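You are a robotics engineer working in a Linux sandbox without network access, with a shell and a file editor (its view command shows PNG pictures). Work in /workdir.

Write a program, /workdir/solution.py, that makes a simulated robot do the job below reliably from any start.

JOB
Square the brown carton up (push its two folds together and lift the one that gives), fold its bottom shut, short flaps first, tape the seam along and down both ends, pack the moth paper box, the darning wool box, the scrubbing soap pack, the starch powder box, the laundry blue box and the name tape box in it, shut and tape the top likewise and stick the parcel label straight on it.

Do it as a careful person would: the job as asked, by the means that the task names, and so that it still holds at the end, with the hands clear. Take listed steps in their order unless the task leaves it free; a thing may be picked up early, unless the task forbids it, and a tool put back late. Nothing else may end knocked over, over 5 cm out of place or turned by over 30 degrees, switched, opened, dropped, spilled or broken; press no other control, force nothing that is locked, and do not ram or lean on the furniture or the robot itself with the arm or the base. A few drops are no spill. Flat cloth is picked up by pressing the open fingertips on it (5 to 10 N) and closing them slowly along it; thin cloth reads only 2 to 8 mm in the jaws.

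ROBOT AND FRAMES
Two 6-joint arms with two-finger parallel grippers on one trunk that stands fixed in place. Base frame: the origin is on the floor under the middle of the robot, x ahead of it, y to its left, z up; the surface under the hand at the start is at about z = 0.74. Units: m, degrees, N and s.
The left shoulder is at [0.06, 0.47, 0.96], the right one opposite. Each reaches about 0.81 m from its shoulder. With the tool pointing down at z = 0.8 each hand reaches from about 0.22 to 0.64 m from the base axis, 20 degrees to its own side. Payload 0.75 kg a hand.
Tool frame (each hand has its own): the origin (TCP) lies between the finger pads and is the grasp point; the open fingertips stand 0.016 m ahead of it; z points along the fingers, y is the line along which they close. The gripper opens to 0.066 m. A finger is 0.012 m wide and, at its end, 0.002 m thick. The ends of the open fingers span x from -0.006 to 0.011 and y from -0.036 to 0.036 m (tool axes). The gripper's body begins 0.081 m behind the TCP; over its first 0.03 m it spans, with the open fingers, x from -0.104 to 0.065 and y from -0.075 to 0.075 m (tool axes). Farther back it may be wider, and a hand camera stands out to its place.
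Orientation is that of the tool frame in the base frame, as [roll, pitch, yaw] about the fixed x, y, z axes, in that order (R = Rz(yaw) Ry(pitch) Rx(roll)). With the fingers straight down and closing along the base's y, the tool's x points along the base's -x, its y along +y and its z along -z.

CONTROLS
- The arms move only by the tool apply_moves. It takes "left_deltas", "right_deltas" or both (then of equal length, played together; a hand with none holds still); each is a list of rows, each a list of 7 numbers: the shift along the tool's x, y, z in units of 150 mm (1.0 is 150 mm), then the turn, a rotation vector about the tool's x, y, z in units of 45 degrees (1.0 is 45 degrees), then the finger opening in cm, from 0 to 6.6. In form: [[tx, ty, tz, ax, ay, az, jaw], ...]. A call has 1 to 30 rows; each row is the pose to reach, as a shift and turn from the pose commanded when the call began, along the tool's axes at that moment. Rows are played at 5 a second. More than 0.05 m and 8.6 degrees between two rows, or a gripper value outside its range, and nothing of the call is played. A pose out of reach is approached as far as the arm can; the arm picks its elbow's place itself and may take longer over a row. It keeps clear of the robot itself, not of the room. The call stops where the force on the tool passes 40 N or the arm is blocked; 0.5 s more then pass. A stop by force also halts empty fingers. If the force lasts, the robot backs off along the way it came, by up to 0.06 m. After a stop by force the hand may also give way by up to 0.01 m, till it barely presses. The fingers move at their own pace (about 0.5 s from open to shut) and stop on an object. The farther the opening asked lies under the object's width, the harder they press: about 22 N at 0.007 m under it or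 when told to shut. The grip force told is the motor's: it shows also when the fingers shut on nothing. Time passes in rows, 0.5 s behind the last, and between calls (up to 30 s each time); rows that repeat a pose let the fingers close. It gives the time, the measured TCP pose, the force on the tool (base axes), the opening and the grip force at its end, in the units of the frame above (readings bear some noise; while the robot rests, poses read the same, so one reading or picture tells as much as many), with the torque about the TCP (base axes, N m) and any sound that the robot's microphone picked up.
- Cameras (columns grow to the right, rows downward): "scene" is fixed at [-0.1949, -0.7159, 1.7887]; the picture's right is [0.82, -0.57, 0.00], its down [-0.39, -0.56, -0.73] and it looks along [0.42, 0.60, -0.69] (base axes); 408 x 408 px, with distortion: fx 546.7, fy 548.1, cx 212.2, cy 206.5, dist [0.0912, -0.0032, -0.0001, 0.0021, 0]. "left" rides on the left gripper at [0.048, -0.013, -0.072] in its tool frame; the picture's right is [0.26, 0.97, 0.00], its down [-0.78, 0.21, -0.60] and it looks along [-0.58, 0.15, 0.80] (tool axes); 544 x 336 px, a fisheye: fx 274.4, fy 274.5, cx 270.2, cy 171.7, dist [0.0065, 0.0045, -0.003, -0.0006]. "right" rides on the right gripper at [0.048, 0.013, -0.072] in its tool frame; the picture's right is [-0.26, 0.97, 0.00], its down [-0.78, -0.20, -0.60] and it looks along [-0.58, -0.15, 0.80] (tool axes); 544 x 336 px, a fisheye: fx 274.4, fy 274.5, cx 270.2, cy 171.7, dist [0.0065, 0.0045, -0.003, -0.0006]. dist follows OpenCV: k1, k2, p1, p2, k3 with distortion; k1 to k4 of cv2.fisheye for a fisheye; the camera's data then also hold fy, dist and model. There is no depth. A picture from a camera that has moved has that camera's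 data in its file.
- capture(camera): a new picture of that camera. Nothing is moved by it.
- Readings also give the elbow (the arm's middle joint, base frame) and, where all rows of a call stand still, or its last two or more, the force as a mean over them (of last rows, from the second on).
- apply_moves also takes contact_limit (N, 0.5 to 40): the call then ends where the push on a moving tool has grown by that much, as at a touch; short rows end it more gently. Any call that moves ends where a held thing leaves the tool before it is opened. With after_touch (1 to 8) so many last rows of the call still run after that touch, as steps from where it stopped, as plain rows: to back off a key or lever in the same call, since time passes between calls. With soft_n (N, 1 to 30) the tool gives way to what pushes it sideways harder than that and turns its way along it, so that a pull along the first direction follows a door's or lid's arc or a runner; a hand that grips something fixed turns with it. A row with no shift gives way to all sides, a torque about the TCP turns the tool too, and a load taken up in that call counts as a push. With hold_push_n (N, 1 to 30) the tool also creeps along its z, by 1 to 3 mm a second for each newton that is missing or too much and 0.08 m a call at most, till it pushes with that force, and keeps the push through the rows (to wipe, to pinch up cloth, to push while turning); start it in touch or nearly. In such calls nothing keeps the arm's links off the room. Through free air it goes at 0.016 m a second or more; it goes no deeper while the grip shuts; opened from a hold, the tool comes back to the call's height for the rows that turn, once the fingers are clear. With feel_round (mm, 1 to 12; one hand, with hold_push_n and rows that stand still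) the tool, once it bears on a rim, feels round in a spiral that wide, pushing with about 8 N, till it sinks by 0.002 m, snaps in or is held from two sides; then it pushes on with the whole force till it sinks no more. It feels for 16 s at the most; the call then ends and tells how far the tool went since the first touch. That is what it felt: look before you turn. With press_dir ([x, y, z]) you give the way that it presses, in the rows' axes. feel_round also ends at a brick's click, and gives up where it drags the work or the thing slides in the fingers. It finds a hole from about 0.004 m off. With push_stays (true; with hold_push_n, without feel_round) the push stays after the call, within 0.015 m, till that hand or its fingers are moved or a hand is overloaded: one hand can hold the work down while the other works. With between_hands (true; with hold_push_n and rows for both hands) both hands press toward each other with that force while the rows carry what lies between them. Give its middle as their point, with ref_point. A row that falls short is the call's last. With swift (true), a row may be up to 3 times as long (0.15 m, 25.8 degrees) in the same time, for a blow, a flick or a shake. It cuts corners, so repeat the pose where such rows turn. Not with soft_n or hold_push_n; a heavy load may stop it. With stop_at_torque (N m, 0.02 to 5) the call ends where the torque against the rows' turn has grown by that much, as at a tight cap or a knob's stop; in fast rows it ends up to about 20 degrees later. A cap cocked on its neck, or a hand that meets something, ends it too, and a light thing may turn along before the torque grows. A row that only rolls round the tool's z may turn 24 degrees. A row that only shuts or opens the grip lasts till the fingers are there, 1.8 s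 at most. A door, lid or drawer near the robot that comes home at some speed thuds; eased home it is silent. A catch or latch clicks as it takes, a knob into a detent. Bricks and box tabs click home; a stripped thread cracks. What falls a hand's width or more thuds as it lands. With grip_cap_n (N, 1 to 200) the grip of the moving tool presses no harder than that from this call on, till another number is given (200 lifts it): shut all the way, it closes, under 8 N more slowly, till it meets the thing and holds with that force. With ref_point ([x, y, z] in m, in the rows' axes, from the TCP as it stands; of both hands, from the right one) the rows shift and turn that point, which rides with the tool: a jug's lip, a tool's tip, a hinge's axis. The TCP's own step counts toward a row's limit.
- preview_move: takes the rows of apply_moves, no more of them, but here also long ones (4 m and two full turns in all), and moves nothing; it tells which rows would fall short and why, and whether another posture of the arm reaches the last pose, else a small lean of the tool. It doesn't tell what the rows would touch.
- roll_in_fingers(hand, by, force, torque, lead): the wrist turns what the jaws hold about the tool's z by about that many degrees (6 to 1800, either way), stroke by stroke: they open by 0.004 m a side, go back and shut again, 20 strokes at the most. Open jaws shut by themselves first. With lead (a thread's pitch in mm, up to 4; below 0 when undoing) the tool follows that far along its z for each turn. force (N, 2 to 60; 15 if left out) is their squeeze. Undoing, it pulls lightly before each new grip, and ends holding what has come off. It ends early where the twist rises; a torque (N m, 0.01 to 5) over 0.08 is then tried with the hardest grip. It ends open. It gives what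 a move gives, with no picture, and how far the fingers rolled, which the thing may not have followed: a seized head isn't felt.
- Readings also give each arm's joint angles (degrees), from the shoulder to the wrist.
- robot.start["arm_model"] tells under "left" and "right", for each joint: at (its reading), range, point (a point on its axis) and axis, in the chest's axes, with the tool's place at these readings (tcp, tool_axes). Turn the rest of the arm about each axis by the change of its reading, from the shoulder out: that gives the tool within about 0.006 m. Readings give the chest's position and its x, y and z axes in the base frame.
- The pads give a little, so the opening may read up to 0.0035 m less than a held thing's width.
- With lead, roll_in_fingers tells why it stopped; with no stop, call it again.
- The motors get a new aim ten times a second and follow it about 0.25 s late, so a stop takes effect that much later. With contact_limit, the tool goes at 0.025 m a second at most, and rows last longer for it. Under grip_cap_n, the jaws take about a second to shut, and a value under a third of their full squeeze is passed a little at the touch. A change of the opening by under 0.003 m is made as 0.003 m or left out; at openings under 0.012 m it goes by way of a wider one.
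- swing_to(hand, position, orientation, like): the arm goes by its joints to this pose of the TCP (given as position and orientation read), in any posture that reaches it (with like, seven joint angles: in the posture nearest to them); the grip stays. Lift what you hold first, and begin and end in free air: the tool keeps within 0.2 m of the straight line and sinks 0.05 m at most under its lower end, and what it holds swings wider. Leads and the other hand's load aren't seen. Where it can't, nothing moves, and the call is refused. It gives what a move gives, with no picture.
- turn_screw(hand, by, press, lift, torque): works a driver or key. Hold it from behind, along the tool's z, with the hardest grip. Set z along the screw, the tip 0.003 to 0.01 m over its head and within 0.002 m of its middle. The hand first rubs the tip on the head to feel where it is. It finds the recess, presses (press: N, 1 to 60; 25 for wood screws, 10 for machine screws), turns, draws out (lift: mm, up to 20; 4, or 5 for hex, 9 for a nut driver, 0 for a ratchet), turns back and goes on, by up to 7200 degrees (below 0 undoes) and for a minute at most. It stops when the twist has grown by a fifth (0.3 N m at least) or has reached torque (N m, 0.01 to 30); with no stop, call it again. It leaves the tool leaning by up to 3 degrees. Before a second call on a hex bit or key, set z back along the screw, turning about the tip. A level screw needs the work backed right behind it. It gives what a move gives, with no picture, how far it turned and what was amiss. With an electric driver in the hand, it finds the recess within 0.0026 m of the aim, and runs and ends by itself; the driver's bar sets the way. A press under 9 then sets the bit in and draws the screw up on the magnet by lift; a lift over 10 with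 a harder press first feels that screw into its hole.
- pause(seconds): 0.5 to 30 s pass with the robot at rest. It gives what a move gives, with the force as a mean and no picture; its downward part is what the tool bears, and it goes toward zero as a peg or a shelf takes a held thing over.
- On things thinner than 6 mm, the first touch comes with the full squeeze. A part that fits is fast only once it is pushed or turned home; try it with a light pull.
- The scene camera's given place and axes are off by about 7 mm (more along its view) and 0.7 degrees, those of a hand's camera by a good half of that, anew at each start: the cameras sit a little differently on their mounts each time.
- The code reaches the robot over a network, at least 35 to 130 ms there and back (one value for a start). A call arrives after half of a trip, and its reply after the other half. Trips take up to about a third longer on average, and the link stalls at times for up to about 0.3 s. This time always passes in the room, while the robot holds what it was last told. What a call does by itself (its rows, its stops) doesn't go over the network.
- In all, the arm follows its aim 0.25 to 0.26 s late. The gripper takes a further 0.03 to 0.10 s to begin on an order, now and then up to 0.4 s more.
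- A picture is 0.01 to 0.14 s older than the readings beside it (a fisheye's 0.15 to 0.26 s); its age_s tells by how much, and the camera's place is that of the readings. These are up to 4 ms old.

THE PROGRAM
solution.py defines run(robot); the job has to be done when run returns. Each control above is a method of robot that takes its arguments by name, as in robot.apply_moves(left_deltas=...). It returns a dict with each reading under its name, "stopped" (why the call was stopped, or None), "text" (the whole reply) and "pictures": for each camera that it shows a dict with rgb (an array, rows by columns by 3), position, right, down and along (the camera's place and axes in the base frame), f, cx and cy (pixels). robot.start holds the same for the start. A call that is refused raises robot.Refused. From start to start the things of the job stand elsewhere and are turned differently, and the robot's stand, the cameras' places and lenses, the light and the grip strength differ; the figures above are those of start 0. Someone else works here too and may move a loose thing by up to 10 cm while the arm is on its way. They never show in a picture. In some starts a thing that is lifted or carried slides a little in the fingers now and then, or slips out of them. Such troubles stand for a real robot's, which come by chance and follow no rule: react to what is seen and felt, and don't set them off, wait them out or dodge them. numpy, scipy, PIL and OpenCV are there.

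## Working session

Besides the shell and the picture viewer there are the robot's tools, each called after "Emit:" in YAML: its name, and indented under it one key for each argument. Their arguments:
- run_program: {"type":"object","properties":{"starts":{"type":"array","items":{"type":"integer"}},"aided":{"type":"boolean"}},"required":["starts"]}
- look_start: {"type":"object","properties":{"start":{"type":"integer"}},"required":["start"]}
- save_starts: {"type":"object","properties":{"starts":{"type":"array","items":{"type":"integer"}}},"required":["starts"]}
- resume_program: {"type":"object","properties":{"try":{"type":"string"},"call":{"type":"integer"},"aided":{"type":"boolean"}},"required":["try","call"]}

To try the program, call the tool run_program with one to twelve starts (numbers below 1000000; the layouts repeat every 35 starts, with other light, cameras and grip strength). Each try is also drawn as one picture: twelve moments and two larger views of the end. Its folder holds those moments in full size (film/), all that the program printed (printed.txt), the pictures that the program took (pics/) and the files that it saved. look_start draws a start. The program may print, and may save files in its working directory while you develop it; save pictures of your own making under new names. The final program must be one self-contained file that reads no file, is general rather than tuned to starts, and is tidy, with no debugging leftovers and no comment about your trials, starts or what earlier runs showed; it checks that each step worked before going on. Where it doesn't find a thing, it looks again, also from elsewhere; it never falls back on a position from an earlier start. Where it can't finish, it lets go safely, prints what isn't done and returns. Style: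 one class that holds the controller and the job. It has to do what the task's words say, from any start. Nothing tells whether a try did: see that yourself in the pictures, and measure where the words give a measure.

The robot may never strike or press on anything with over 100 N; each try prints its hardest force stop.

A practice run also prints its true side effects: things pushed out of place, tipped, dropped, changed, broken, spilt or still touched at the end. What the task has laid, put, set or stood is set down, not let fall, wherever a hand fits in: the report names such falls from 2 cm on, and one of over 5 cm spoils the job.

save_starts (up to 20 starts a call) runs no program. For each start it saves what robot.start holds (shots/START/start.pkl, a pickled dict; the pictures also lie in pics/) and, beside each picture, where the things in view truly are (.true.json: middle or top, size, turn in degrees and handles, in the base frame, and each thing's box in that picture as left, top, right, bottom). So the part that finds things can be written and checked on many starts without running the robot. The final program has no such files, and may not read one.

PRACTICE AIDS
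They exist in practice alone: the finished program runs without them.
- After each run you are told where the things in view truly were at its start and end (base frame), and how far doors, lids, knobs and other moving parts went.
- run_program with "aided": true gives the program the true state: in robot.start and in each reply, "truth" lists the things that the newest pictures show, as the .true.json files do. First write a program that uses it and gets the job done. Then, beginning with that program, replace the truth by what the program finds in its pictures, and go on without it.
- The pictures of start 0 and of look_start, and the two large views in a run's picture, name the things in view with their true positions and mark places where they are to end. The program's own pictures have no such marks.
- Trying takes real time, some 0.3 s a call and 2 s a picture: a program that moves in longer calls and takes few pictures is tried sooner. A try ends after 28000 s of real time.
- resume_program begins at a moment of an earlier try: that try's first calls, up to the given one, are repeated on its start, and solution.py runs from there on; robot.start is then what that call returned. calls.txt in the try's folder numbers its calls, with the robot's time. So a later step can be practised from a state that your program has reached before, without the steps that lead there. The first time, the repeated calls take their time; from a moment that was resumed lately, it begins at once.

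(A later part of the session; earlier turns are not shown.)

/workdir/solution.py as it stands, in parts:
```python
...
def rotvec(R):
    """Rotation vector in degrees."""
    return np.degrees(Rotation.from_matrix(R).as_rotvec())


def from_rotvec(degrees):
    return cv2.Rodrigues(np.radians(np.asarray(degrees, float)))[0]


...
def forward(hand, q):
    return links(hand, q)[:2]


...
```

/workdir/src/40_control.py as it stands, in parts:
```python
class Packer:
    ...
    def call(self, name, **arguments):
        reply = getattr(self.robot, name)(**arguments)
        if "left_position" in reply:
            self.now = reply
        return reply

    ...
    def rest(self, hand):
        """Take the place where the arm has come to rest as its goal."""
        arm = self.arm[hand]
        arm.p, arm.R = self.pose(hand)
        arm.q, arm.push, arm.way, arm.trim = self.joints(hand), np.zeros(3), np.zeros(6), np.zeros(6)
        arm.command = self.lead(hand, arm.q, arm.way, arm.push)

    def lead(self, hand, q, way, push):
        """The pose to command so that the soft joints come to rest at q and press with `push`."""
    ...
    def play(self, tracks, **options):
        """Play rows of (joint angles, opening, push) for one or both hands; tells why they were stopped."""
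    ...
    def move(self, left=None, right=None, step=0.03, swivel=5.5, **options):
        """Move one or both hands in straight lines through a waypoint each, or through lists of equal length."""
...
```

View /workdir/tmp/m.png

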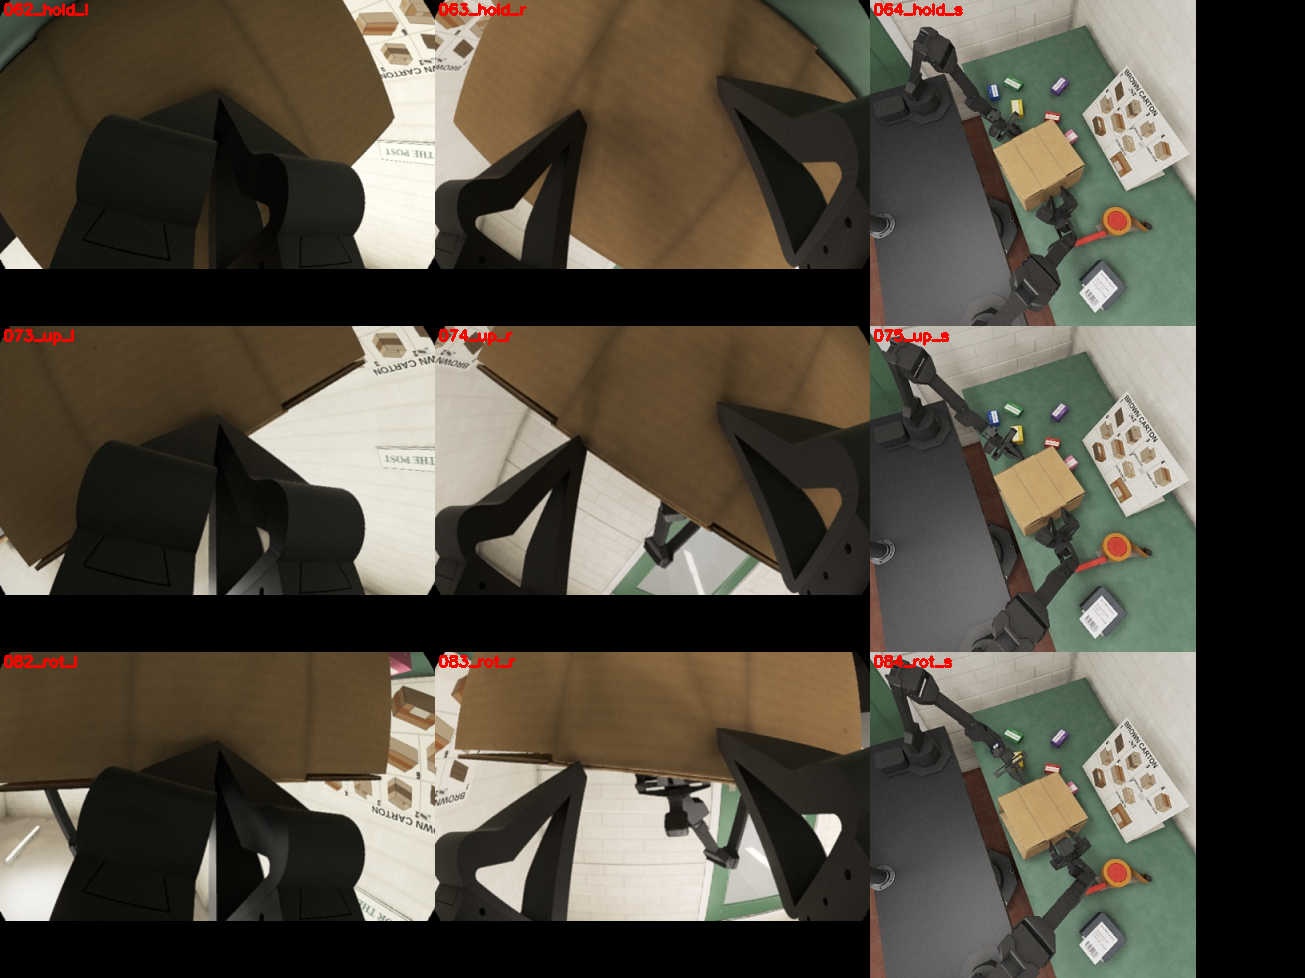

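```bash
cd /workdir && ls && wc -l src/* dev/*.py && cat src/00_head.py src/10_arm.py
```

```text
dev
pics
runs
shots
solution.py
src
start0
tmp
   84 src/00_head.py
   75 src/10_arm.py
  143 src/40_control.py
   59 dev/exp.py
   23 dev/lay.py
  243 dev/lib.py
   18 dev/mont.py
   63 dev/tail.py
   23 dev/truepose.py
  731 total
"""Square up, tape, pack, shut and label a carton with two arms."""
from collections import namedtuple
from types import SimpleNamespace

import cv2
import numpy as np
from scipy.spatial.transform import Rotation

HANDS = ("left", "right")
UP = np.array([0.0, 0.0, 1.0])
TABLE = 0.74

# A waypoint: TCP position, tool axes, opening (cm) and wanted push (N). None keeps the last value.
Aim = namedtuple("Aim", "p R jaw push", defaults=(None, None, None, None))


class Failed(Exception):
    """A step of the job did not work."""


# ---------------------------------------------------------------- geometry

def vec(*values):
    return np.array(values, float)


def unit(v):
    return np.asarray(v, float) / np.linalg.norm(v)


def turn(axis, degrees):
    return cv2.Rodrigues(unit(axis) * np.radians(degrees))[0]


def rx(degrees):
    return turn((1, 0, 0), degrees)


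def ry(degrees):
    return turn((0, 1, 0), degrees)


def rz(degrees):
    return turn((0, 0, 1), degrees)


def rotvec(R):
    """Rotation vector in degrees."""
    return np.degrees(Rotation.from_matrix(R).as_rotvec())


def from_rotvec(degrees):
    return cv2.Rodrigues(np.radians(np.asarray(degrees, float)))[0]


def axes(z, y):
    """Tool axes with the fingers along z, closing as nearly as possible along y."""
    z = unit(z)
    y = unit(y - z * np.dot(y, z))
    return np.column_stack([np.cross(y, z), y, z])


def sind(degrees):
    return np.sin(np.radians(degrees))


def cosd(degrees):
    return np.cos(np.radians(degrees))


def wrap(degrees, period=360):
    return (degrees + period / 2) % period - period / 2


def heading(v):
    return np.degrees(np.arctan2(v[1], v[0]))


def aim(point, R, offset, jaw=None, push=None):
    """The waypoint that puts the tool's point `offset` at `point`."""
    return Aim(point - R @ np.asarray(offset, float), R, jaw, push)


DOWN = axes(-UP, vec(0, 1, 0))


# ---------------------------------------------------------------- arm model

SIDE = {"left": -1, "right": 1}
SHOULDER = {hand: vec(0.06, -0.47 * side, 0.96) for hand, side in SIDE.items()}
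UPPER_ARM, FOREARM, WRIST_TO_TCP, ELBOW_OFFSET = 0.3059, 0.3, 0.2, 11.31
REACH = 0.601
JOINT_MIN, JOINT_MAX = vec(-175, -104, 2, -175, -105, -175), vec(175, 70, 178, 175, 126, 175)
JOINT_STIFFNESS = vec(86, 290, 300, 45, 93, 20)
JOINT_FRICTION, FRICTION_PER_SAG = vec(0.28, 0.21, 0.57, 0.19, 0.2, 0.41), vec(0, 0.45, 0, 1, 0, 0)
SLACK = vec(1.5, 1.8, 1.45, 0.4, 0.2, 0.5)  # share of the friction that a small reversal has to overcome


def links(hand, q):
    """TCP, tool axes, elbow, wrist and the six joint axes."""
    side = SIDE[hand]
    waist = rz(side * q[0])
    elbow = SHOULDER[hand] + waist @ ry(q[1] + ELBOW_OFFSET)[:, 2] * UPPER_ARM
    forearm = waist @ ry(q[1] + q[2])
    wrist = elbow + forearm[:, 2] * FOREARM
    rolled = forearm @ rz(side * q[3])
    R = rolled @ ry(q[4]) @ rz(side * q[5])
    hinges = np.array([side * UP, waist[:, 1], waist[:, 1], side * forearm[:, 2], rolled[:, 1], side * R[:, 2]])
    return wrist + R[:, 2] * WRIST_TO_TCP, R, elbow, wrist, hinges


def forward(hand, q):
    return links(hand, q)[:2]


def stretch(hand, p, R):
    """Distance from the shoulder to the wrist."""
    return np.linalg.norm(p - R[:, 2] * WRIST_TO_TCP - SHOULDER[hand])


def postures(hand, p, R):
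    """Both wrist postures for a pose; a pose out of reach is drawn in."""
    side = SIDE[hand]
    w = p - R[:, 2] * WRIST_TO_TCP - SHOULDER[hand]
    d = np.clip(np.linalg.norm(w), 0.06, REACH)
    waist, dip = heading(w), np.degrees(np.arctan2(np.hypot(w[0], w[1]), w[2]))
    upper = np.degrees(np.arccos((UPPER_ARM ** 2 + d * d - FOREARM ** 2) / (2 * UPPER_ARM * d)))
    lower = np.degrees(np.arccos((FOREARM ** 2 + d * d - UPPER_ARM ** 2) / (2 * FOREARM * d)))
    shoulder = dip - upper - ELBOW_OFFSET
    M = (rz(waist) @ ry(dip + lower)).T @ R
    bend = np.degrees(np.arccos(np.clip(M[2, 2], -1, 1)))
    roll, twist = heading(M[:, 2]), np.degrees(np.arctan2(M[2, 1], -M[2, 0]))
    return [vec(side * waist, shoulder, dip + lower - shoulder, side * wrap(roll + flip), sign * bend,
                side * wrap(twist + flip)) for sign, flip in ((1, 0), (-1, 180))]


def nearest(hand, q, p, R):
    """The joint angles for a pose that follow on from q."""
    return min((q + wrap(other - q) for other in postures(hand, p, R)), key=lambda other: np.abs(other - q).sum())


def margin(q):
    return min((q - JOINT_MIN).min(), (JOINT_MAX - q).min())


def yielding(hand, q, force, offset=(0, 0, 0)):
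    """How far the joints give, in degrees, to a force on the tool's point `offset`."""
    p, R, elbow, wrist, hinges = links(hand, q)
    levers = p + R @ np.asarray(offset, float) - np.array([SHOULDER[hand]] * 2 + [elbow] + [wrist] * 3)
    return np.degrees(np.cross(hinges, levers) @ force / JOINT_STIFFNESS)


def sag(hand, q):
    """How far the joints give, in degrees, to the arm's own weight."""
    _, R, elbow, wrist, hinges = links(hand, q)
    shoulder, z = SHOULDER[hand], R[:, 2]
    levers = np.array([UP, 0.86 * (elbow - shoulder) + 2.06 * (wrist - shoulder) + 0.25 * z,
                       1.74 * (wrist - elbow), 0.5 * z, 0.37 * z, UP])
    return np.einsum("ij,ij->i", hinges, np.cross(levers, -UP))
```

```bash
cd /workdir && cat src/40_control.py dev/tail.py dev/exp.py dev/mk.sh dev/logs.sh; sed -n '/^def run/,$p' solution.py
```

```text
class Packer:
    """The controller of both arms and the steps of the job."""

    def __init__(self, robot):
        self.robot = robot
        self.now = robot.start
        self.arm = {hand: SimpleNamespace(jaw=6.6, load=None) for hand in HANDS}
        for hand in HANDS:
            self.rest(hand)

    # ------------------------------------------------------------ motion

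    def call(self, name, **arguments):
        reply = getattr(self.robot, name)(**arguments)
        if "left_position" in reply:
            self.now = reply
        return reply

    def pose(self, hand):
        R = Rotation.from_euler("xyz", self.now[hand + "_orientation"], degrees=True).as_matrix()
        return vec(*self.now[hand + "_position"]), R

    def point(self, hand, offset):
        p, R = self.pose(hand)
        return p + R @ np.asarray(offset, float)

    def joints(self, hand):
        return np.delete(vec(*self.now[hand + "_joint angles"]), 2)

    def width(self, hand):
        return self.now[hand + "_width"]

    def rest(self, hand):
        """Take the place where the arm has come to rest as its goal."""
        arm = self.arm[hand]
        arm.p, arm.R = self.pose(hand)
        arm.q, arm.push, arm.way, arm.trim = self.joints(hand), np.zeros(3), np.zeros(6), np.zeros(6)
        arm.command = self.lead(hand, arm.q, arm.way, arm.push)

    def lead(self, hand, q, way, push):
        """The pose to command so that the soft joints come to rest at q and press with `push`."""
        arm = self.arm[hand]
        give = sag(hand, q)
        if arm.load is not None:
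            give = give + yielding(hand, q, -UP * arm.load[0], arm.load[1])
        friction = JOINT_FRICTION + FRICTION_PER_SAG * np.abs(give)
        return forward(hand, q - give + way * friction + yielding(hand, q, push) + arm.trim)

    def play(self, tracks, **options):
        """Play rows of (joint angles, opening, push) for one or both hands; tells why they were stopped."""
        for first in range(0, len(next(iter(tracks.values()))), 30):
            rows = {}
            for hand, track in tracks.items():
                arm = self.arm[hand]
                p, R = arm.command
                rows[hand + "_deltas"] = []
                for q, arm.jaw, arm.push in track[first:first + 30]:
                    arm.way = arm.way + np.clip(2 * (q - arm.q) / 0.3, -2, 2)
                    arm.way, arm.q = np.clip(arm.way, -1, 1), q
                    arm.command = self.lead(hand, q, arm.way, arm.push)
                    row = *(R.T @ (arm.command[0] - p) / 0.15), *(rotvec(R.T @ arm.command[1]) / 45), arm.jaw
                    rows[hand + "_deltas"].append([float(value) for value in row])
                arm.p, arm.R = forward(hand, arm.q)
            stopped = self.call("apply_moves", **rows, **options)["stopped"]
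            if stopped:
                for hand in tracks:
                    self.rest(hand)
                return stopped
        return None

    def move(self, left=None, right=None, step=0.03, swivel=5.5, **options):
        """Move one or both hands in straight lines through a waypoint each, or through lists of equal length."""
        paths = {hand: [path] if isinstance(path, Aim) else path
                 for hand, path in zip(HANDS, (left, right)) if path is not None}
        tracks = {hand: [] for hand in paths}
        last = {hand: Aim(arm.p, arm.R, arm.jaw, arm.push) for hand, arm in self.arm.items() if hand in paths}
        for aims in zip(*paths.values()):
            goal = {hand: Aim(*(old if new is None else new for old, new in zip(last[hand], target)))
                    for hand, target in zip(paths, aims)}
            spin = {hand: rotvec(last[hand].R.T @ goal[hand].R) for hand in paths}
            count = max(1, *(int(np.ceil(max(np.linalg.norm(goal[hand].p - last[hand].p) / step,
                                             np.linalg.norm(spin[hand]) / swivel,
                                             np.linalg.norm(goal[hand].push - last[hand].push) / 3) - 1e-6))
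                             for hand in paths))
            for hand, track in tracks.items():
                a, b = last[hand], goal[hand]
                for t in np.arange(1, count + 1) / count:
                    q = nearest(hand, track[-1][0] if track else self.arm[hand].q,
                                a.p + t * (b.p - a.p), a.R @ from_rotvec(t * spin[hand]))
                    track.append((q, b.jaw, a.push + t * (b.push - a.push)))
            last = goal
        return self.play(tracks, **options)

    def go(self, hand, path, **options):
        return self.move(**{hand: path}, **options)

    def shift(self, hand, by, jaw=None, push=None, **options):
        return self.go(hand, Aim(self.arm[hand].p + by, None, jaw, push), **options)

    def travel(self, left=None, right=None):
        """Swing the joints through free air to a waypoint, or to given joint angles."""
        goals, count = {}, 1
        for hand, target in zip(HANDS, (left, right)):
            if target is None:
                continue
            arm, jaw = self.arm[hand], None
            if isinstance(target, Aim):
                jaw = target.jaw
                target = min(postures(hand, target.p, target.R),
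                             key=lambda q: np.abs(q - arm.q).max() + 30 * max(0, 15 - margin(q)))
            poses = [forward(hand, arm.q + t * (target - arm.q)) for t in np.linspace(0, 1, 13)]
            pace = max(max(np.linalg.norm(b[0] - a[0]) / 0.036, np.linalg.norm(rotvec(a[1].T @ b[1])) / 6)
                       for a, b in zip(poses, poses[1:]))
            count = max(count, int(np.ceil(12 * pace)), int(np.abs(target - arm.q).max() / 8))
            goals[hand] = target, arm.jaw if jaw is None else jaw
            arm.trim = np.zeros(6)
        return self.play({hand: [(self.arm[hand].q + t * (q - self.arm[hand].q), jaw, np.zeros(3))
                                 for t in np.arange(1, count + 1) / count] for hand, (q, jaw) in goals.items()})

    def settle(self, *hands, tolerance=0.0012, tries=2):
        """Take out what the joints lack of their goal."""
        for _ in range(tries):
            tracks = {}
            for hand in hands:
                arm = self.arm[hand]
                if np.linalg.norm(arm.p - self.pose(hand)[0]) > tolerance:
                    lack = arm.q - nearest(hand, arm.q, *self.pose(hand))
                    lack[np.abs(lack) < 0.08] = 0
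                    arm.way = np.clip(arm.way + SLACK * np.sign(lack), -1, 1)
                    arm.trim = np.clip(arm.trim + 0.8 * lack, -3, 3)
                    tracks[hand] = [(arm.q, arm.jaw, arm.push)] * 2
            if not tracks:
                return
            self.play(tracks)

    def grip(self, hand, jaw, rows=4, **options):
        return self.go(hand, [Aim(jaw=jaw)] * rows, **options)

    def touch(self, hand, by, limit=5):
        """Move until the tool meets something; tells whether it did."""
        return bool(self.shift(hand, by, step=0.004, contact_limit=limit))


# ======================================================================= practice only
import pickle, json, os, builtins, traceback
A=np.array
def print(*a,**k):
    if os.path.exists('.link'):
        with open('log.txt','a') as f: builtins.print(*a,file=f)
    else: builtins.print(*a,**k)
def f3(v,n=3): return '['+' '.join(f'{x:.{n}f}' for x in v)+']'
class Dev(Packer):
    def __init__(s,robot,state=None):
        s.n=0; s.T={}; s.last=[]; s.loud=True; Packer.__init__(s,robot); s.note(robot.start)
        if state:
            s.__dict__.update(pickle.load(open('/workdir/runs/'+state+'.state','rb'))); s.loud=True
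    def note(s,r):
        for t in r.get('truth') or []: s.T[t['name']]=t
    def call(s,name,**kw):
        r=Packer.call(s,name,**kw); s.n+=1; s.note(r)
        if name=='apply_moves':
            x=[l for l in r['text'].split('\n') if not l.startswith(('time','left_','right_','chest','left joints allow','right joints allow','stops so far'))]
            if x and 'as much as was asked' not in x[0]: print('  >>',s.n,' | '.join(x)[:150])
        return r
    def play(s,tracks,**kw):
        for h,t in tracks.items():
            Q=A([s.arm[h].q]+[x[0] for x in t]); w=[]
            if min(margin(q) for q in Q)<1.5: w.append('LIMIT '+f3(min(Q,key=margin),0))
            if np.abs(np.diff(Q,axis=0)).max()>25: w.append('JUMP')
            if max(stretch(h,*forward(h,q)) for q in Q)>REACH-1e-4: w.append('REACH')
            if w: print('  !!',s.n,h,*w)
        q0={h:nearest(h,s.arm[h].q,*s.pose(h)) for h in tracks}; st=Packer.play(s,tracks,**kw)
        with open('data.pkl','ab') as f:
            for h in tracks: a=s.arm[h]; pickle.dump(dict(n=s.n,h=h,st=st,rows=len(tracks[h]),q=a.q,way=a.way,trim=a.trim,push=a.push,q0=q0[h],qm=nearest(h,a.q,*s.pose(h)),qc=nearest(h,a.q,*a.command),F=s.now[h+'_wrist_force']),f)
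        return st
    def save(s,name):
        pickle.dump({k:v for k,v in s.__dict__.items() if k not in('robot','now')},open(name+'.state','wb')); print('CHECKPOINT',name,'call',s.n)
    def show(s,tag='',hands=HANDS):
        for h in ([hands] if isinstance(hands,str) else hands):
            p,R=s.pose(h); a=s.arm[h]
            print(f"{s.n} {tag} {h[0].upper()} p{f3(p)} e{f3((p-a.p)*1000,0)} r{f3(rotvec(R@a.R.T),0)} F{f3(s.now[h+'_wrist_force'],0)} w{s.width(h)*1000:.1f} q{f3(a.q[3:],0)}")
    def pic(s,cam,name=None):
        r=s.call('capture',camera=cam); p=r['pictures'][cam]
        if name: s.keep(p,name,r.get('truth'))
        s.last=r.get('truth') or []
        return p
    def keep(s,p,name,truth=None):
        cv2.imwrite(f'{name}.png',p['rgb'][:,:,::-1]); json.dump({k:(v.tolist() if hasattr(v,'tolist') else v) for k,v in p.items() if k!='rgb'}|{'truth':truth,'read':{k:v for k,v in s.now.items() if k.startswith(('left_','right_'))}},open(name+'.json','w'))
    def tell(s,tag=''):
        o=[]
        for t in s.last:
            n=t['name']
            if n=='brown carton': o.append(f"C{f3(t['centre'])} yaw{t['yaw']} tilt{t['tilt']}")
            elif n.startswith('brown carton') and 'now' in t: o.append(''.join(w[:2] for w in n.split()[2:4])+f"={t['now']:.0f}")
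            elif n=='brown carton inside': o.append('in'+f3(t['top'])+f" y{t['yaw']:.0f}")
            elif n=='red tape gun' and t['centre'][2]>0.772: o.append(f"G{f3(t['centre'])} yaw{t['yaw']} tilt{t['tilt']} h{t.get('handles')}")
        print('   T',tag,' '.join(sorted(o)))
    def wall(s):
        a=[180-t['now'] if 'back' in t['name'] else t['now'] for t in s.last if t['name'].endswith('wall') and 'now' in t]
        return a[0] if a else -1
    def snap(s,name,cams=('scene',)):
        seen={}
        for c in cams: s.pic(c,f'{s.n:03d}_{name}_{c[0]}'); seen.update({t['name']:t for t in s.last})
        s.last=list(seen.values()); s.tell(name)
def flat_truth(d):
    t=d.T['brown carton']; Y=rz(t['yaw']+90); s,e=-Y[:,1],Y[:,0]; c=A(t['centre'],float); c[2]=TABLE
    return c,s,e,Y
CORNER=(-0.003,0,0.016); TIP=(0.0025,0,0.016); ZERO=np.zeros(3)
def opening(d,zone=-0.03,h=0.002,F=22,shift=0.08,lt=18,rt=22):
    c,s,e,Y=flat_truth(d); RL=Y@rx(-lt)@rz(-90)@DOWN; RR=Y@rx(rt)@rz(90)@DOWN
    L=c-0.12*s+zone*e; R=c+0.29*s+zone*e
    d.travel(aim(L-0.008*s+0.12*UP,RL,CORNER,0),aim(R+0.01*s+0.12*UP,RR,CORNER,0))
    d.move(aim(L-0.008*s+0.025*UP,RL,CORNER),aim(R+0.01*s+0.025*UP,RR,CORNER)); d.settle(*HANDS); d.show('settled')
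    d.touch('left',-0.04*UP); d.touch('right',-0.04*UP); z0=d.point('right',CORNER)[2]; tl=d.point('left',CORNER)
    d.move(Aim(push=-3*UP),Aim(d.arm['right'].p+0.008*UP)); R[2]=z0+h
    d.go('right',[aim(R+0.01*s,RR,CORNER),aim(R+0.005*s,RR,CORNER)],step=0.004); d.settle('right')
    d.go('right',aim(R-0.012*s,RR,CORNER,None,-3*s),step=0.004); tr=d.point('right',CORNER); print('h',round(tr[2]-z0,4)); tr[2]=R[2]
    d.move(Aim(push=s*F*0.6-3*UP),aim(tr,RR,CORNER,None,-s*F)); gap=lambda:np.linalg.norm(d.point('left',CORNER)-d.point('right',CORNER)); g0=gap()
    tr=tr-0.005*s
    rad=lambda t:s*cosd(t)+UP*sind(t)
    arc=lambda t:tr+0.17*(rad(t)-rad(2))
    def go(t,f,lt,lz,sh,rt,tag):
        Rl=turn(e,-lt)@RL; Rr=turn(e,rt)@RR; o=s*shift*sh; u=unit(arc(t)-tl)
        d.move(aim(tl+UP*lz+o,Rl,CORNER,None,u*f*0.85),aim(arc(t)+o,Rr,CORNER,None,-u*f),step=0.008,swivel=3); d.pic('scene')
        print(f'  {tag} t{t} lt{lt} rt{rt} wall {d.wall():.1f} dgap {(gap()-g0)*1000:.1f}',f3(d.now['right_wrist_force'],0))
    go(14,F,0,0.004,0,0,'lift')
    for lt_,rt_ in ((-10,-10),(8,-10),(8,8),(-10,8),(0,0)):
        if d.wall()>6: break
        go(14,F,lt_,0.006,0,rt_,'rock')
    for a in [(24,12,0,0.006,0,0),(35,7,0,0.008,0,0),(55,4,8,0.012,0.5,8),(75,3,18,0.015,1,16),(97,2,28,0.015,1,23)]: go(*a,'arc')
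    d.show('held'); d.geo=(c,s,e,Y,d.point('right',CORNER),zone); d.save('b')
def overbend(d,top=154,press=6):
    c,s,e,Y,C,zone=d.geo; rad=lambda t:s*cosd(t)+UP*sind(t)
    d.go('left',[Aim(d.arm['left'].p-0.03*s+0.02*UP,push=ZERO),Aim(d.arm['left'].p-0.07*s+0.2*UP)]); d.snap('lone'); t0=d.wall()
    RT=Y@rx(-35)@DOWN; P=C-0.055*s-zone*e; P[2]=TABLE+0.177
    d.go('left',[aim(P-0.1*s+0.06*UP,RT,TIP),aim(P+0.02*UP,RT,TIP)]); d.touch('left',-0.05*UP); P=d.point('left',TIP); print('top',f3(P))
    d.go('left',Aim(push=-press*UP)); d.shift('right',0.04*s+0.03*UP,push=ZERO); d.snap('top'); t0=d.wall()
    d.shift('right',0.08*s+0.08*UP)
    arc=lambda t:P+0.17*(rad(t)-rad(t0))
    for T in ([105,115,125],[135,145,top]):
        d.go('left',[aim(arc(t),RT,TIP,None,-UP*(press if t<130 else 3)) for t in T],step=0.01); d.snap('o%d'%T[-1]); d.show('','left')
    d.go('left',[aim(arc(t),RT,TIP,None,-UP*1) for t in range(top-8,99,-8)],step=0.015); d.shift('left',0.06*UP,push=ZERO); d.snap('rest'); d.save('c')
def box_truth(d):
    """centre and axes (s left->right, e bottom->top, n front->back) from whichever walls are in view"""
    T={t['name'][13:]:t for t in d.last if t['name'].startswith('brown carton')}
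    for k in T: 
        if 'centre' in T[k] and k.endswith('wall') or k=='': print('     ',k,T[k].get('centre'),T[k].get('axis'),T[k].get('pivot'),T[k].get('yaw'),T[k].get('tilt'))
def tumble(d,c,s,c2,F=8,tilt=30,phi=(-45,45),yaw=0,jaws=(0,6.6),lift=0.915,drop=0.012):
    """hold the carton (centre c) between its short walls and turn its near side up"""
    far=np.cross(UP,s); left=-s; half=0.1235; P={}
    def pose(h,a,centre,gap,f,y=0):
        w=s*(1 if h=='left' else -1); o=far*sind(a)+UP*cosd(a); z=cosd(tilt)*w-sind(tilt)*o; x=-(cosd(tilt)*o+sind(tilt)*w)
        Y=rz(y); R=Y@np.column_stack([x,np.cross(z,x),z]); w=Y@w
        return aim(centre-w*(half+gap),R,CORNER,jaws[HANDS.index(h)],w*f)
    both=lambda *a:[pose(h,*a) for h in HANDS]
    d.travel(*both(phi[0],c+0.13*UP,0.05,0)); d.move(*both(phi[0],c,0.025,0)); d.settle(*HANDS)
    d.move(*both(phi[0],c,0,0),step=0.008); d.move(*both(phi[0],c,0,F)); d.show('hold'); d.snap('hold')
    hi=(c+c2)/2; hi[2]=lift; mid=c.copy(); mid[2]=max(c[2]+0.015,lift-0.02)
    seq=[both(phi[0],mid,0,F)]+[both(phi[0]+(phi[1]-phi[0])*t,np.r_[(c+(c2-c)*t)[:2],lift],0,F,yaw*t) for t in np.linspace(0.1,1,10)]
    d.move(*map(list,zip(*seq[:6])),step=0.015); d.snap('half'); d.move(*map(list,zip(*seq[6:])),step=0.015); d.show('turned'); d.snap('turned')
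    d.move(*both(phi[1],c2+0.004*UP,0,F,yaw),step=0.008); d.move(*both(phi[1],c2-0.002*UP,0,F,yaw),step=0.004); d.show('down'); d.snap('down')
    d.move(*both(phi[1],c2,0,0,yaw)); d.move(*both(phi[1],c2,0.03,0,yaw),step=0.01); d.move(*both(phi[1],c2+0.1*UP,0.07,0,yaw)); d.snap('free'); box_truth(d)
def wallz(d): return [(t['name'][13:15],t['centre']) for t in d.last if t['name'].endswith('wall')]
#!/bin/bash
# src/*.py + practice subclass + helper experiments + stdin -> solution.py
cd /workdir; cat src/*.py dev/tail.py dev/exp.py - > solution.py; python3 -c "import solution"
#!/bin/bash
# logs of the newest run number (all starts); N = lines
cd /workdir; n=$(ls runs | sort | tail -1 | cut -d_ -f1); for R in runs/${n}_*; do echo "== $R"; cut -c1-${W:-170} $R/log.txt | tail -${N:-60}; grep -A12 Traceback $R/printed.txt | tail -8; done
def run(robot):
    d=Dev(robot,'031_start5/c'); d.pic('scene'); c,s,e,Y=flat_truth(d); rad=lambda t:s*cosd(t)+UP*sind(t)
    c=c+0.012*UP+0.085*rad(d.wall()); far=e; half=0.1235
    def pose(h,a,centre,gap,f,y=0):
        w=s*(1 if h=='left' else -1); o=far*sind(a)+UP*cosd(a); z=cosd(tilt)*w-sind(tilt)*o; x=-(cosd(tilt)*o+sind(tilt)*w)
        R=np.column_stack([x,np.cross(z,x),z])
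        return aim(centre-w*(half+gap),R,CORNER,jaws[HANDS.index(h)],w*f)
    both=lambda *a:[pose(h,*a) for h in HANDS]; first=True
    for tilt,jaws,a in ((0,(6.6,6.6),90),(-15,(6.6,6.6),90),(15,(6.6,6.6),90),(0,(1.5,1.5),90)):
        if first: d.travel(*both(a,c+0.13*UP,0.05,0)); first=False
        d.move(*both(a,c,0.025,0)); d.move(*both(a,c,0,0),step=0.008); d.move(*both(a,c,0,13))
        d.move(*both(a,c+0.02*UP,0,13),step=0.02); d.pic('scene'); print(tilt,jaws,a,wallz(d),[f3(d.now[h+'_wrist_force'],1) for h in HANDS])
        d.call('pause',seconds=2); d.pic('scene'); print('    ',wallz(d),d.wall())
        d.move(*both(a,c+0.003*UP,0,13),step=0.01); d.move(*both(a,c+0.003*UP,0.025,0))
    d.move(*both(a,c+0.15*UP,0.08,0)); d.snap('pre'); c,s,e,Y=flat_truth(d)
    P=c+0.17*rad(d.wall())+0.005*UP-0.11*e; z=unit(e-0.8*s); R=axes(z,UP)
    if R[:,0]@s>0: R=axes(z,-UP)
    d.travel(right=aim(P-0.06*z,R,TIP,4)); d.settle('right'); d.go('right',aim(P,R,TIP)); d.grip('right',0); d.show('pinch','right')
    d.shift('right',0.06*UP); d.snap('l1'); print(wallz(d)); d.shift('right',0.1*UP); d.snap('l2'); print(wallz(d)); d.show('up','right'); d.call('pause',seconds=5); d.snap('l3'); print(wallz(d))
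```

View /workdir/start0/pics/000_scene.png

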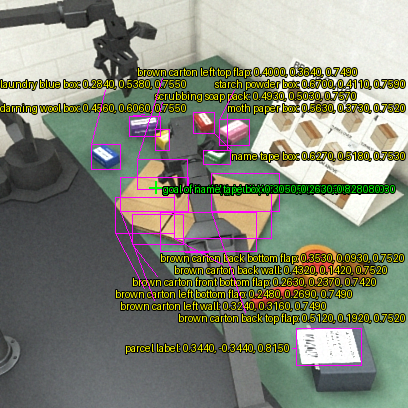

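```bash
cd /workdir && python3 - <<'E'
import re
s=open('src/40_control.py').read()
old=s[s.index('    def play('):s.index('    def move(')]
new='''    def play(self, tracks, **options):
        """Play rows of (joint angles, opening, push) for one or both hands; tells why they were stopped."""
        commands = {hand: [] for hand in tracks}
        for rows in zip(*tracks.values()):
            last = {hand: (commands[hand] or [self.arm[hand].command])[-1] for hand in tracks}
            goal = {}
            for hand, (q, jaw, push) in zip(tracks, rows):
                arm = self.arm[hand]
                arm.way = np.clip(arm.way + np.clip(2 * (q - arm.q) / 0.3, -2, 2), -1, 1)
                arm.q, arm.jaw, arm.push = q, jaw, push
                goal[hand] = self.lead(hand, q, arm.way, push)
            spin = {hand: rotvec(last[hand][1].T @ goal[hand][1]) for hand in tracks}
            count = max(1 + int(max(np.linalg.norm(goal[hand][0] - last[hand][0]) / 0.049,
                                    np.linalg.norm(spin[hand]) / 8.4)) for hand in tracks)
            for hand in tracks:
                p, R = last[hand][:2]
                commands[hand] += [(p + t * (goal[hand][0] - p), R @ from_rotvec(t * spin[hand]), self.arm[hand].jaw)
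                                   for t in np.arange(1, count + 1) / count]
        for first in range(0, len(next(iter(commands.values()))), 30):
            rows = {}
            for hand in tracks:
                arm, part = self.arm[hand], commands[hand][first:first + 30]
                p, R = arm.command
                rows[hand + "_deltas"] = [[*map(float, R.T @ (there - p) / 0.15),
                                           *map(float, rotvec(R.T @ turned) / 45), float(jaw)]
                                          for there, turned, jaw in part]
                arm.command = part[-1][:2]
                arm.p, arm.R = forward(hand, arm.q)
            stopped = self.call("apply_moves", **rows, **options)["stopped"]
            if stopped:
                for hand in tracks:
                    self.rest(hand)
                return stopped
        return None

'''
open('src/40_control.py','w').write(s.replace(old,new))
E
sed -n '/^def run/,$p' solution.py > tmp/r36.py; dev/mk.sh < tmp/r36.py
```

```text
(no output)
```

Emit:
resume_program:
  try: "031_start5"
  call: 54
  aided: true

```text
start 5: the program ran to its end; ended at 170 s after 52 calls; force stops 0; side effects: none; picture: runs/037_start5/film.png
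truly, at the start (base frame, m): brown carton middle [0.403, 0.074, 0.742], turned -79.0 degrees; moth paper box middle [0.477, 0.498, 0.752], turned 127.0 degrees; brown carton inside top [0.359, 0.066, 0.828], turned -79.0 degrees; darning wool box middle [0.687, 0.393, 0.755], turned 31.0 degrees; scrubbing soap pack middle [0.443, 0.347, 0.757], turned 75.0 degrees; starch powder box middle [0.604, 0.106, 0.759], turned -163.0 degrees; laundry blue box middle [0.366, 0.48, 0.755], turned -98.0 degrees; name tape box middle [0.585, 0.244, 0.753], turned 147.0 degrees; parcel label middle [0.446, -0.499, 0.815], turned -71.0 degrees; brown carton front bottom flap middle [0.311, 0.057, 0.742], turned to 0.0 degrees (shut 90.0, open 0.0); brown carton left bottom flap middle [0.308, 0.092, 0.749], turned to 0.0 degrees (shut 90.0, open 0.0); brown carton back bottom flap middle [0.342, -0.11, 0.752], turned to 0.0 degrees (shut 90.0, open 0.0); brown carton left wall middle [0.396, 0.109, 0.749], turned to 2.0 degrees (shut 90.0, open 0.0); brown carton back wall middle [0.434, -0.093, 0.752], turned to 178.0 degrees (shut 90.0, open 0.0); brown carton left top flap middle [0.485, 0.125, 0.749], turned to 0.0 degrees (shut 90.0, open 0.0); brown carton front top flap middle [0.495, 0.092, 0.742], turned to 0.0 degrees (shut 90.0, open 0.0)
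truly, at the end (base frame, m): brown carton middle [0.381, 0.055, 0.742], turned -94.0 degrees; moth paper box middle [0.477, 0.498, 0.752], turned 127.0 degrees; darning wool box middle [0.687, 0.393, 0.755], turned 31.0 degrees; scrubbing soap pack middle [0.443, 0.347, 0.757], turned 75.0 degrees; starch powder box middle [0.604, 0.106, 0.759], turned -163.0 degrees; laundry blue box middle [0.366, 0.48, 0.755], turned -98.0 degrees; name tape box middle [0.585, 0.244, 0.753], turned 147.0 degrees; parcel label middle [0.446, -0.499, 0.815], turned -71.0 degrees; brown carton left wall middle [0.391, 0.183, 0.828], turned to 93.9 degrees (shut 90.0, open 0.0); brown carton back wall middle [0.382, 0.067, 0.915], turned to 86.1 degrees (shut 90.0, open 0.0); brown carton left bottom flap middle [0.301, 0.189, 0.828], turned to -0.0 degrees (shut 90.0, open 0.0); brown carton left top flap middle [0.48, 0.176, 0.828], turned to -0.0 degrees (shut 90.0, open 0.0); brown carton back bottom flap middle [0.289, 0.074, 0.915], turned to 0.1 degrees (shut 90.0, open 0.0); brown carton back top flap middle [0.476, 0.06, 0.915], turned to 0.1 degrees (shut 90.0, open 0.0); brown carton right bottom flap middle [0.283, -0.054, 0.828], turned to 0.3 degrees (shut 90.0, open 0.0); brown carton right wall middle [0.373, -0.06, 0.829], turned to 93.9 degrees (shut 90.0, open 0.0)
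truly, parts that move: brown carton front bottom flap turns from 90 (shut) to 0 (open) degrees: 0 at the start, 0 to 0.6 on the way, 0.6 at the end; brown carton left bottom flap turns from 90 (shut) to 0 (open) degrees: 0 at the start, 0 to 0 on the way, -0 at the end; brown carton back bottom flap turns from 90 (shut) to 0 (open) degrees: 0 at the start, 0 to 0.1 on the way, 0.1 at the end; brown carton left wall turns from 90 (shut) to 0 (open) degrees: 2 at the start, 2 to 106.4 on the way, 93.9 at the end; brown carton back wall turns from 90 (shut) to 0 (open) degrees: 178 at the start, 73.6 to 178 on the way, 86.1 at the end; brown carton left top flap turns from 90 (shut) to 0 (open) degrees: 0 at the start, 0 to 0 on the way, -0 at the end; brown carton front top flap turns from 90 (shut) to 0 (open) degrees: 0 at the start, 0 to 0 on the way, 0 at the end; brown carton back top flap turns from 90 (shut) to 0 (open) degrees: 0 at the start, 0 to 0.1 on the way, 0.1 at the end
```

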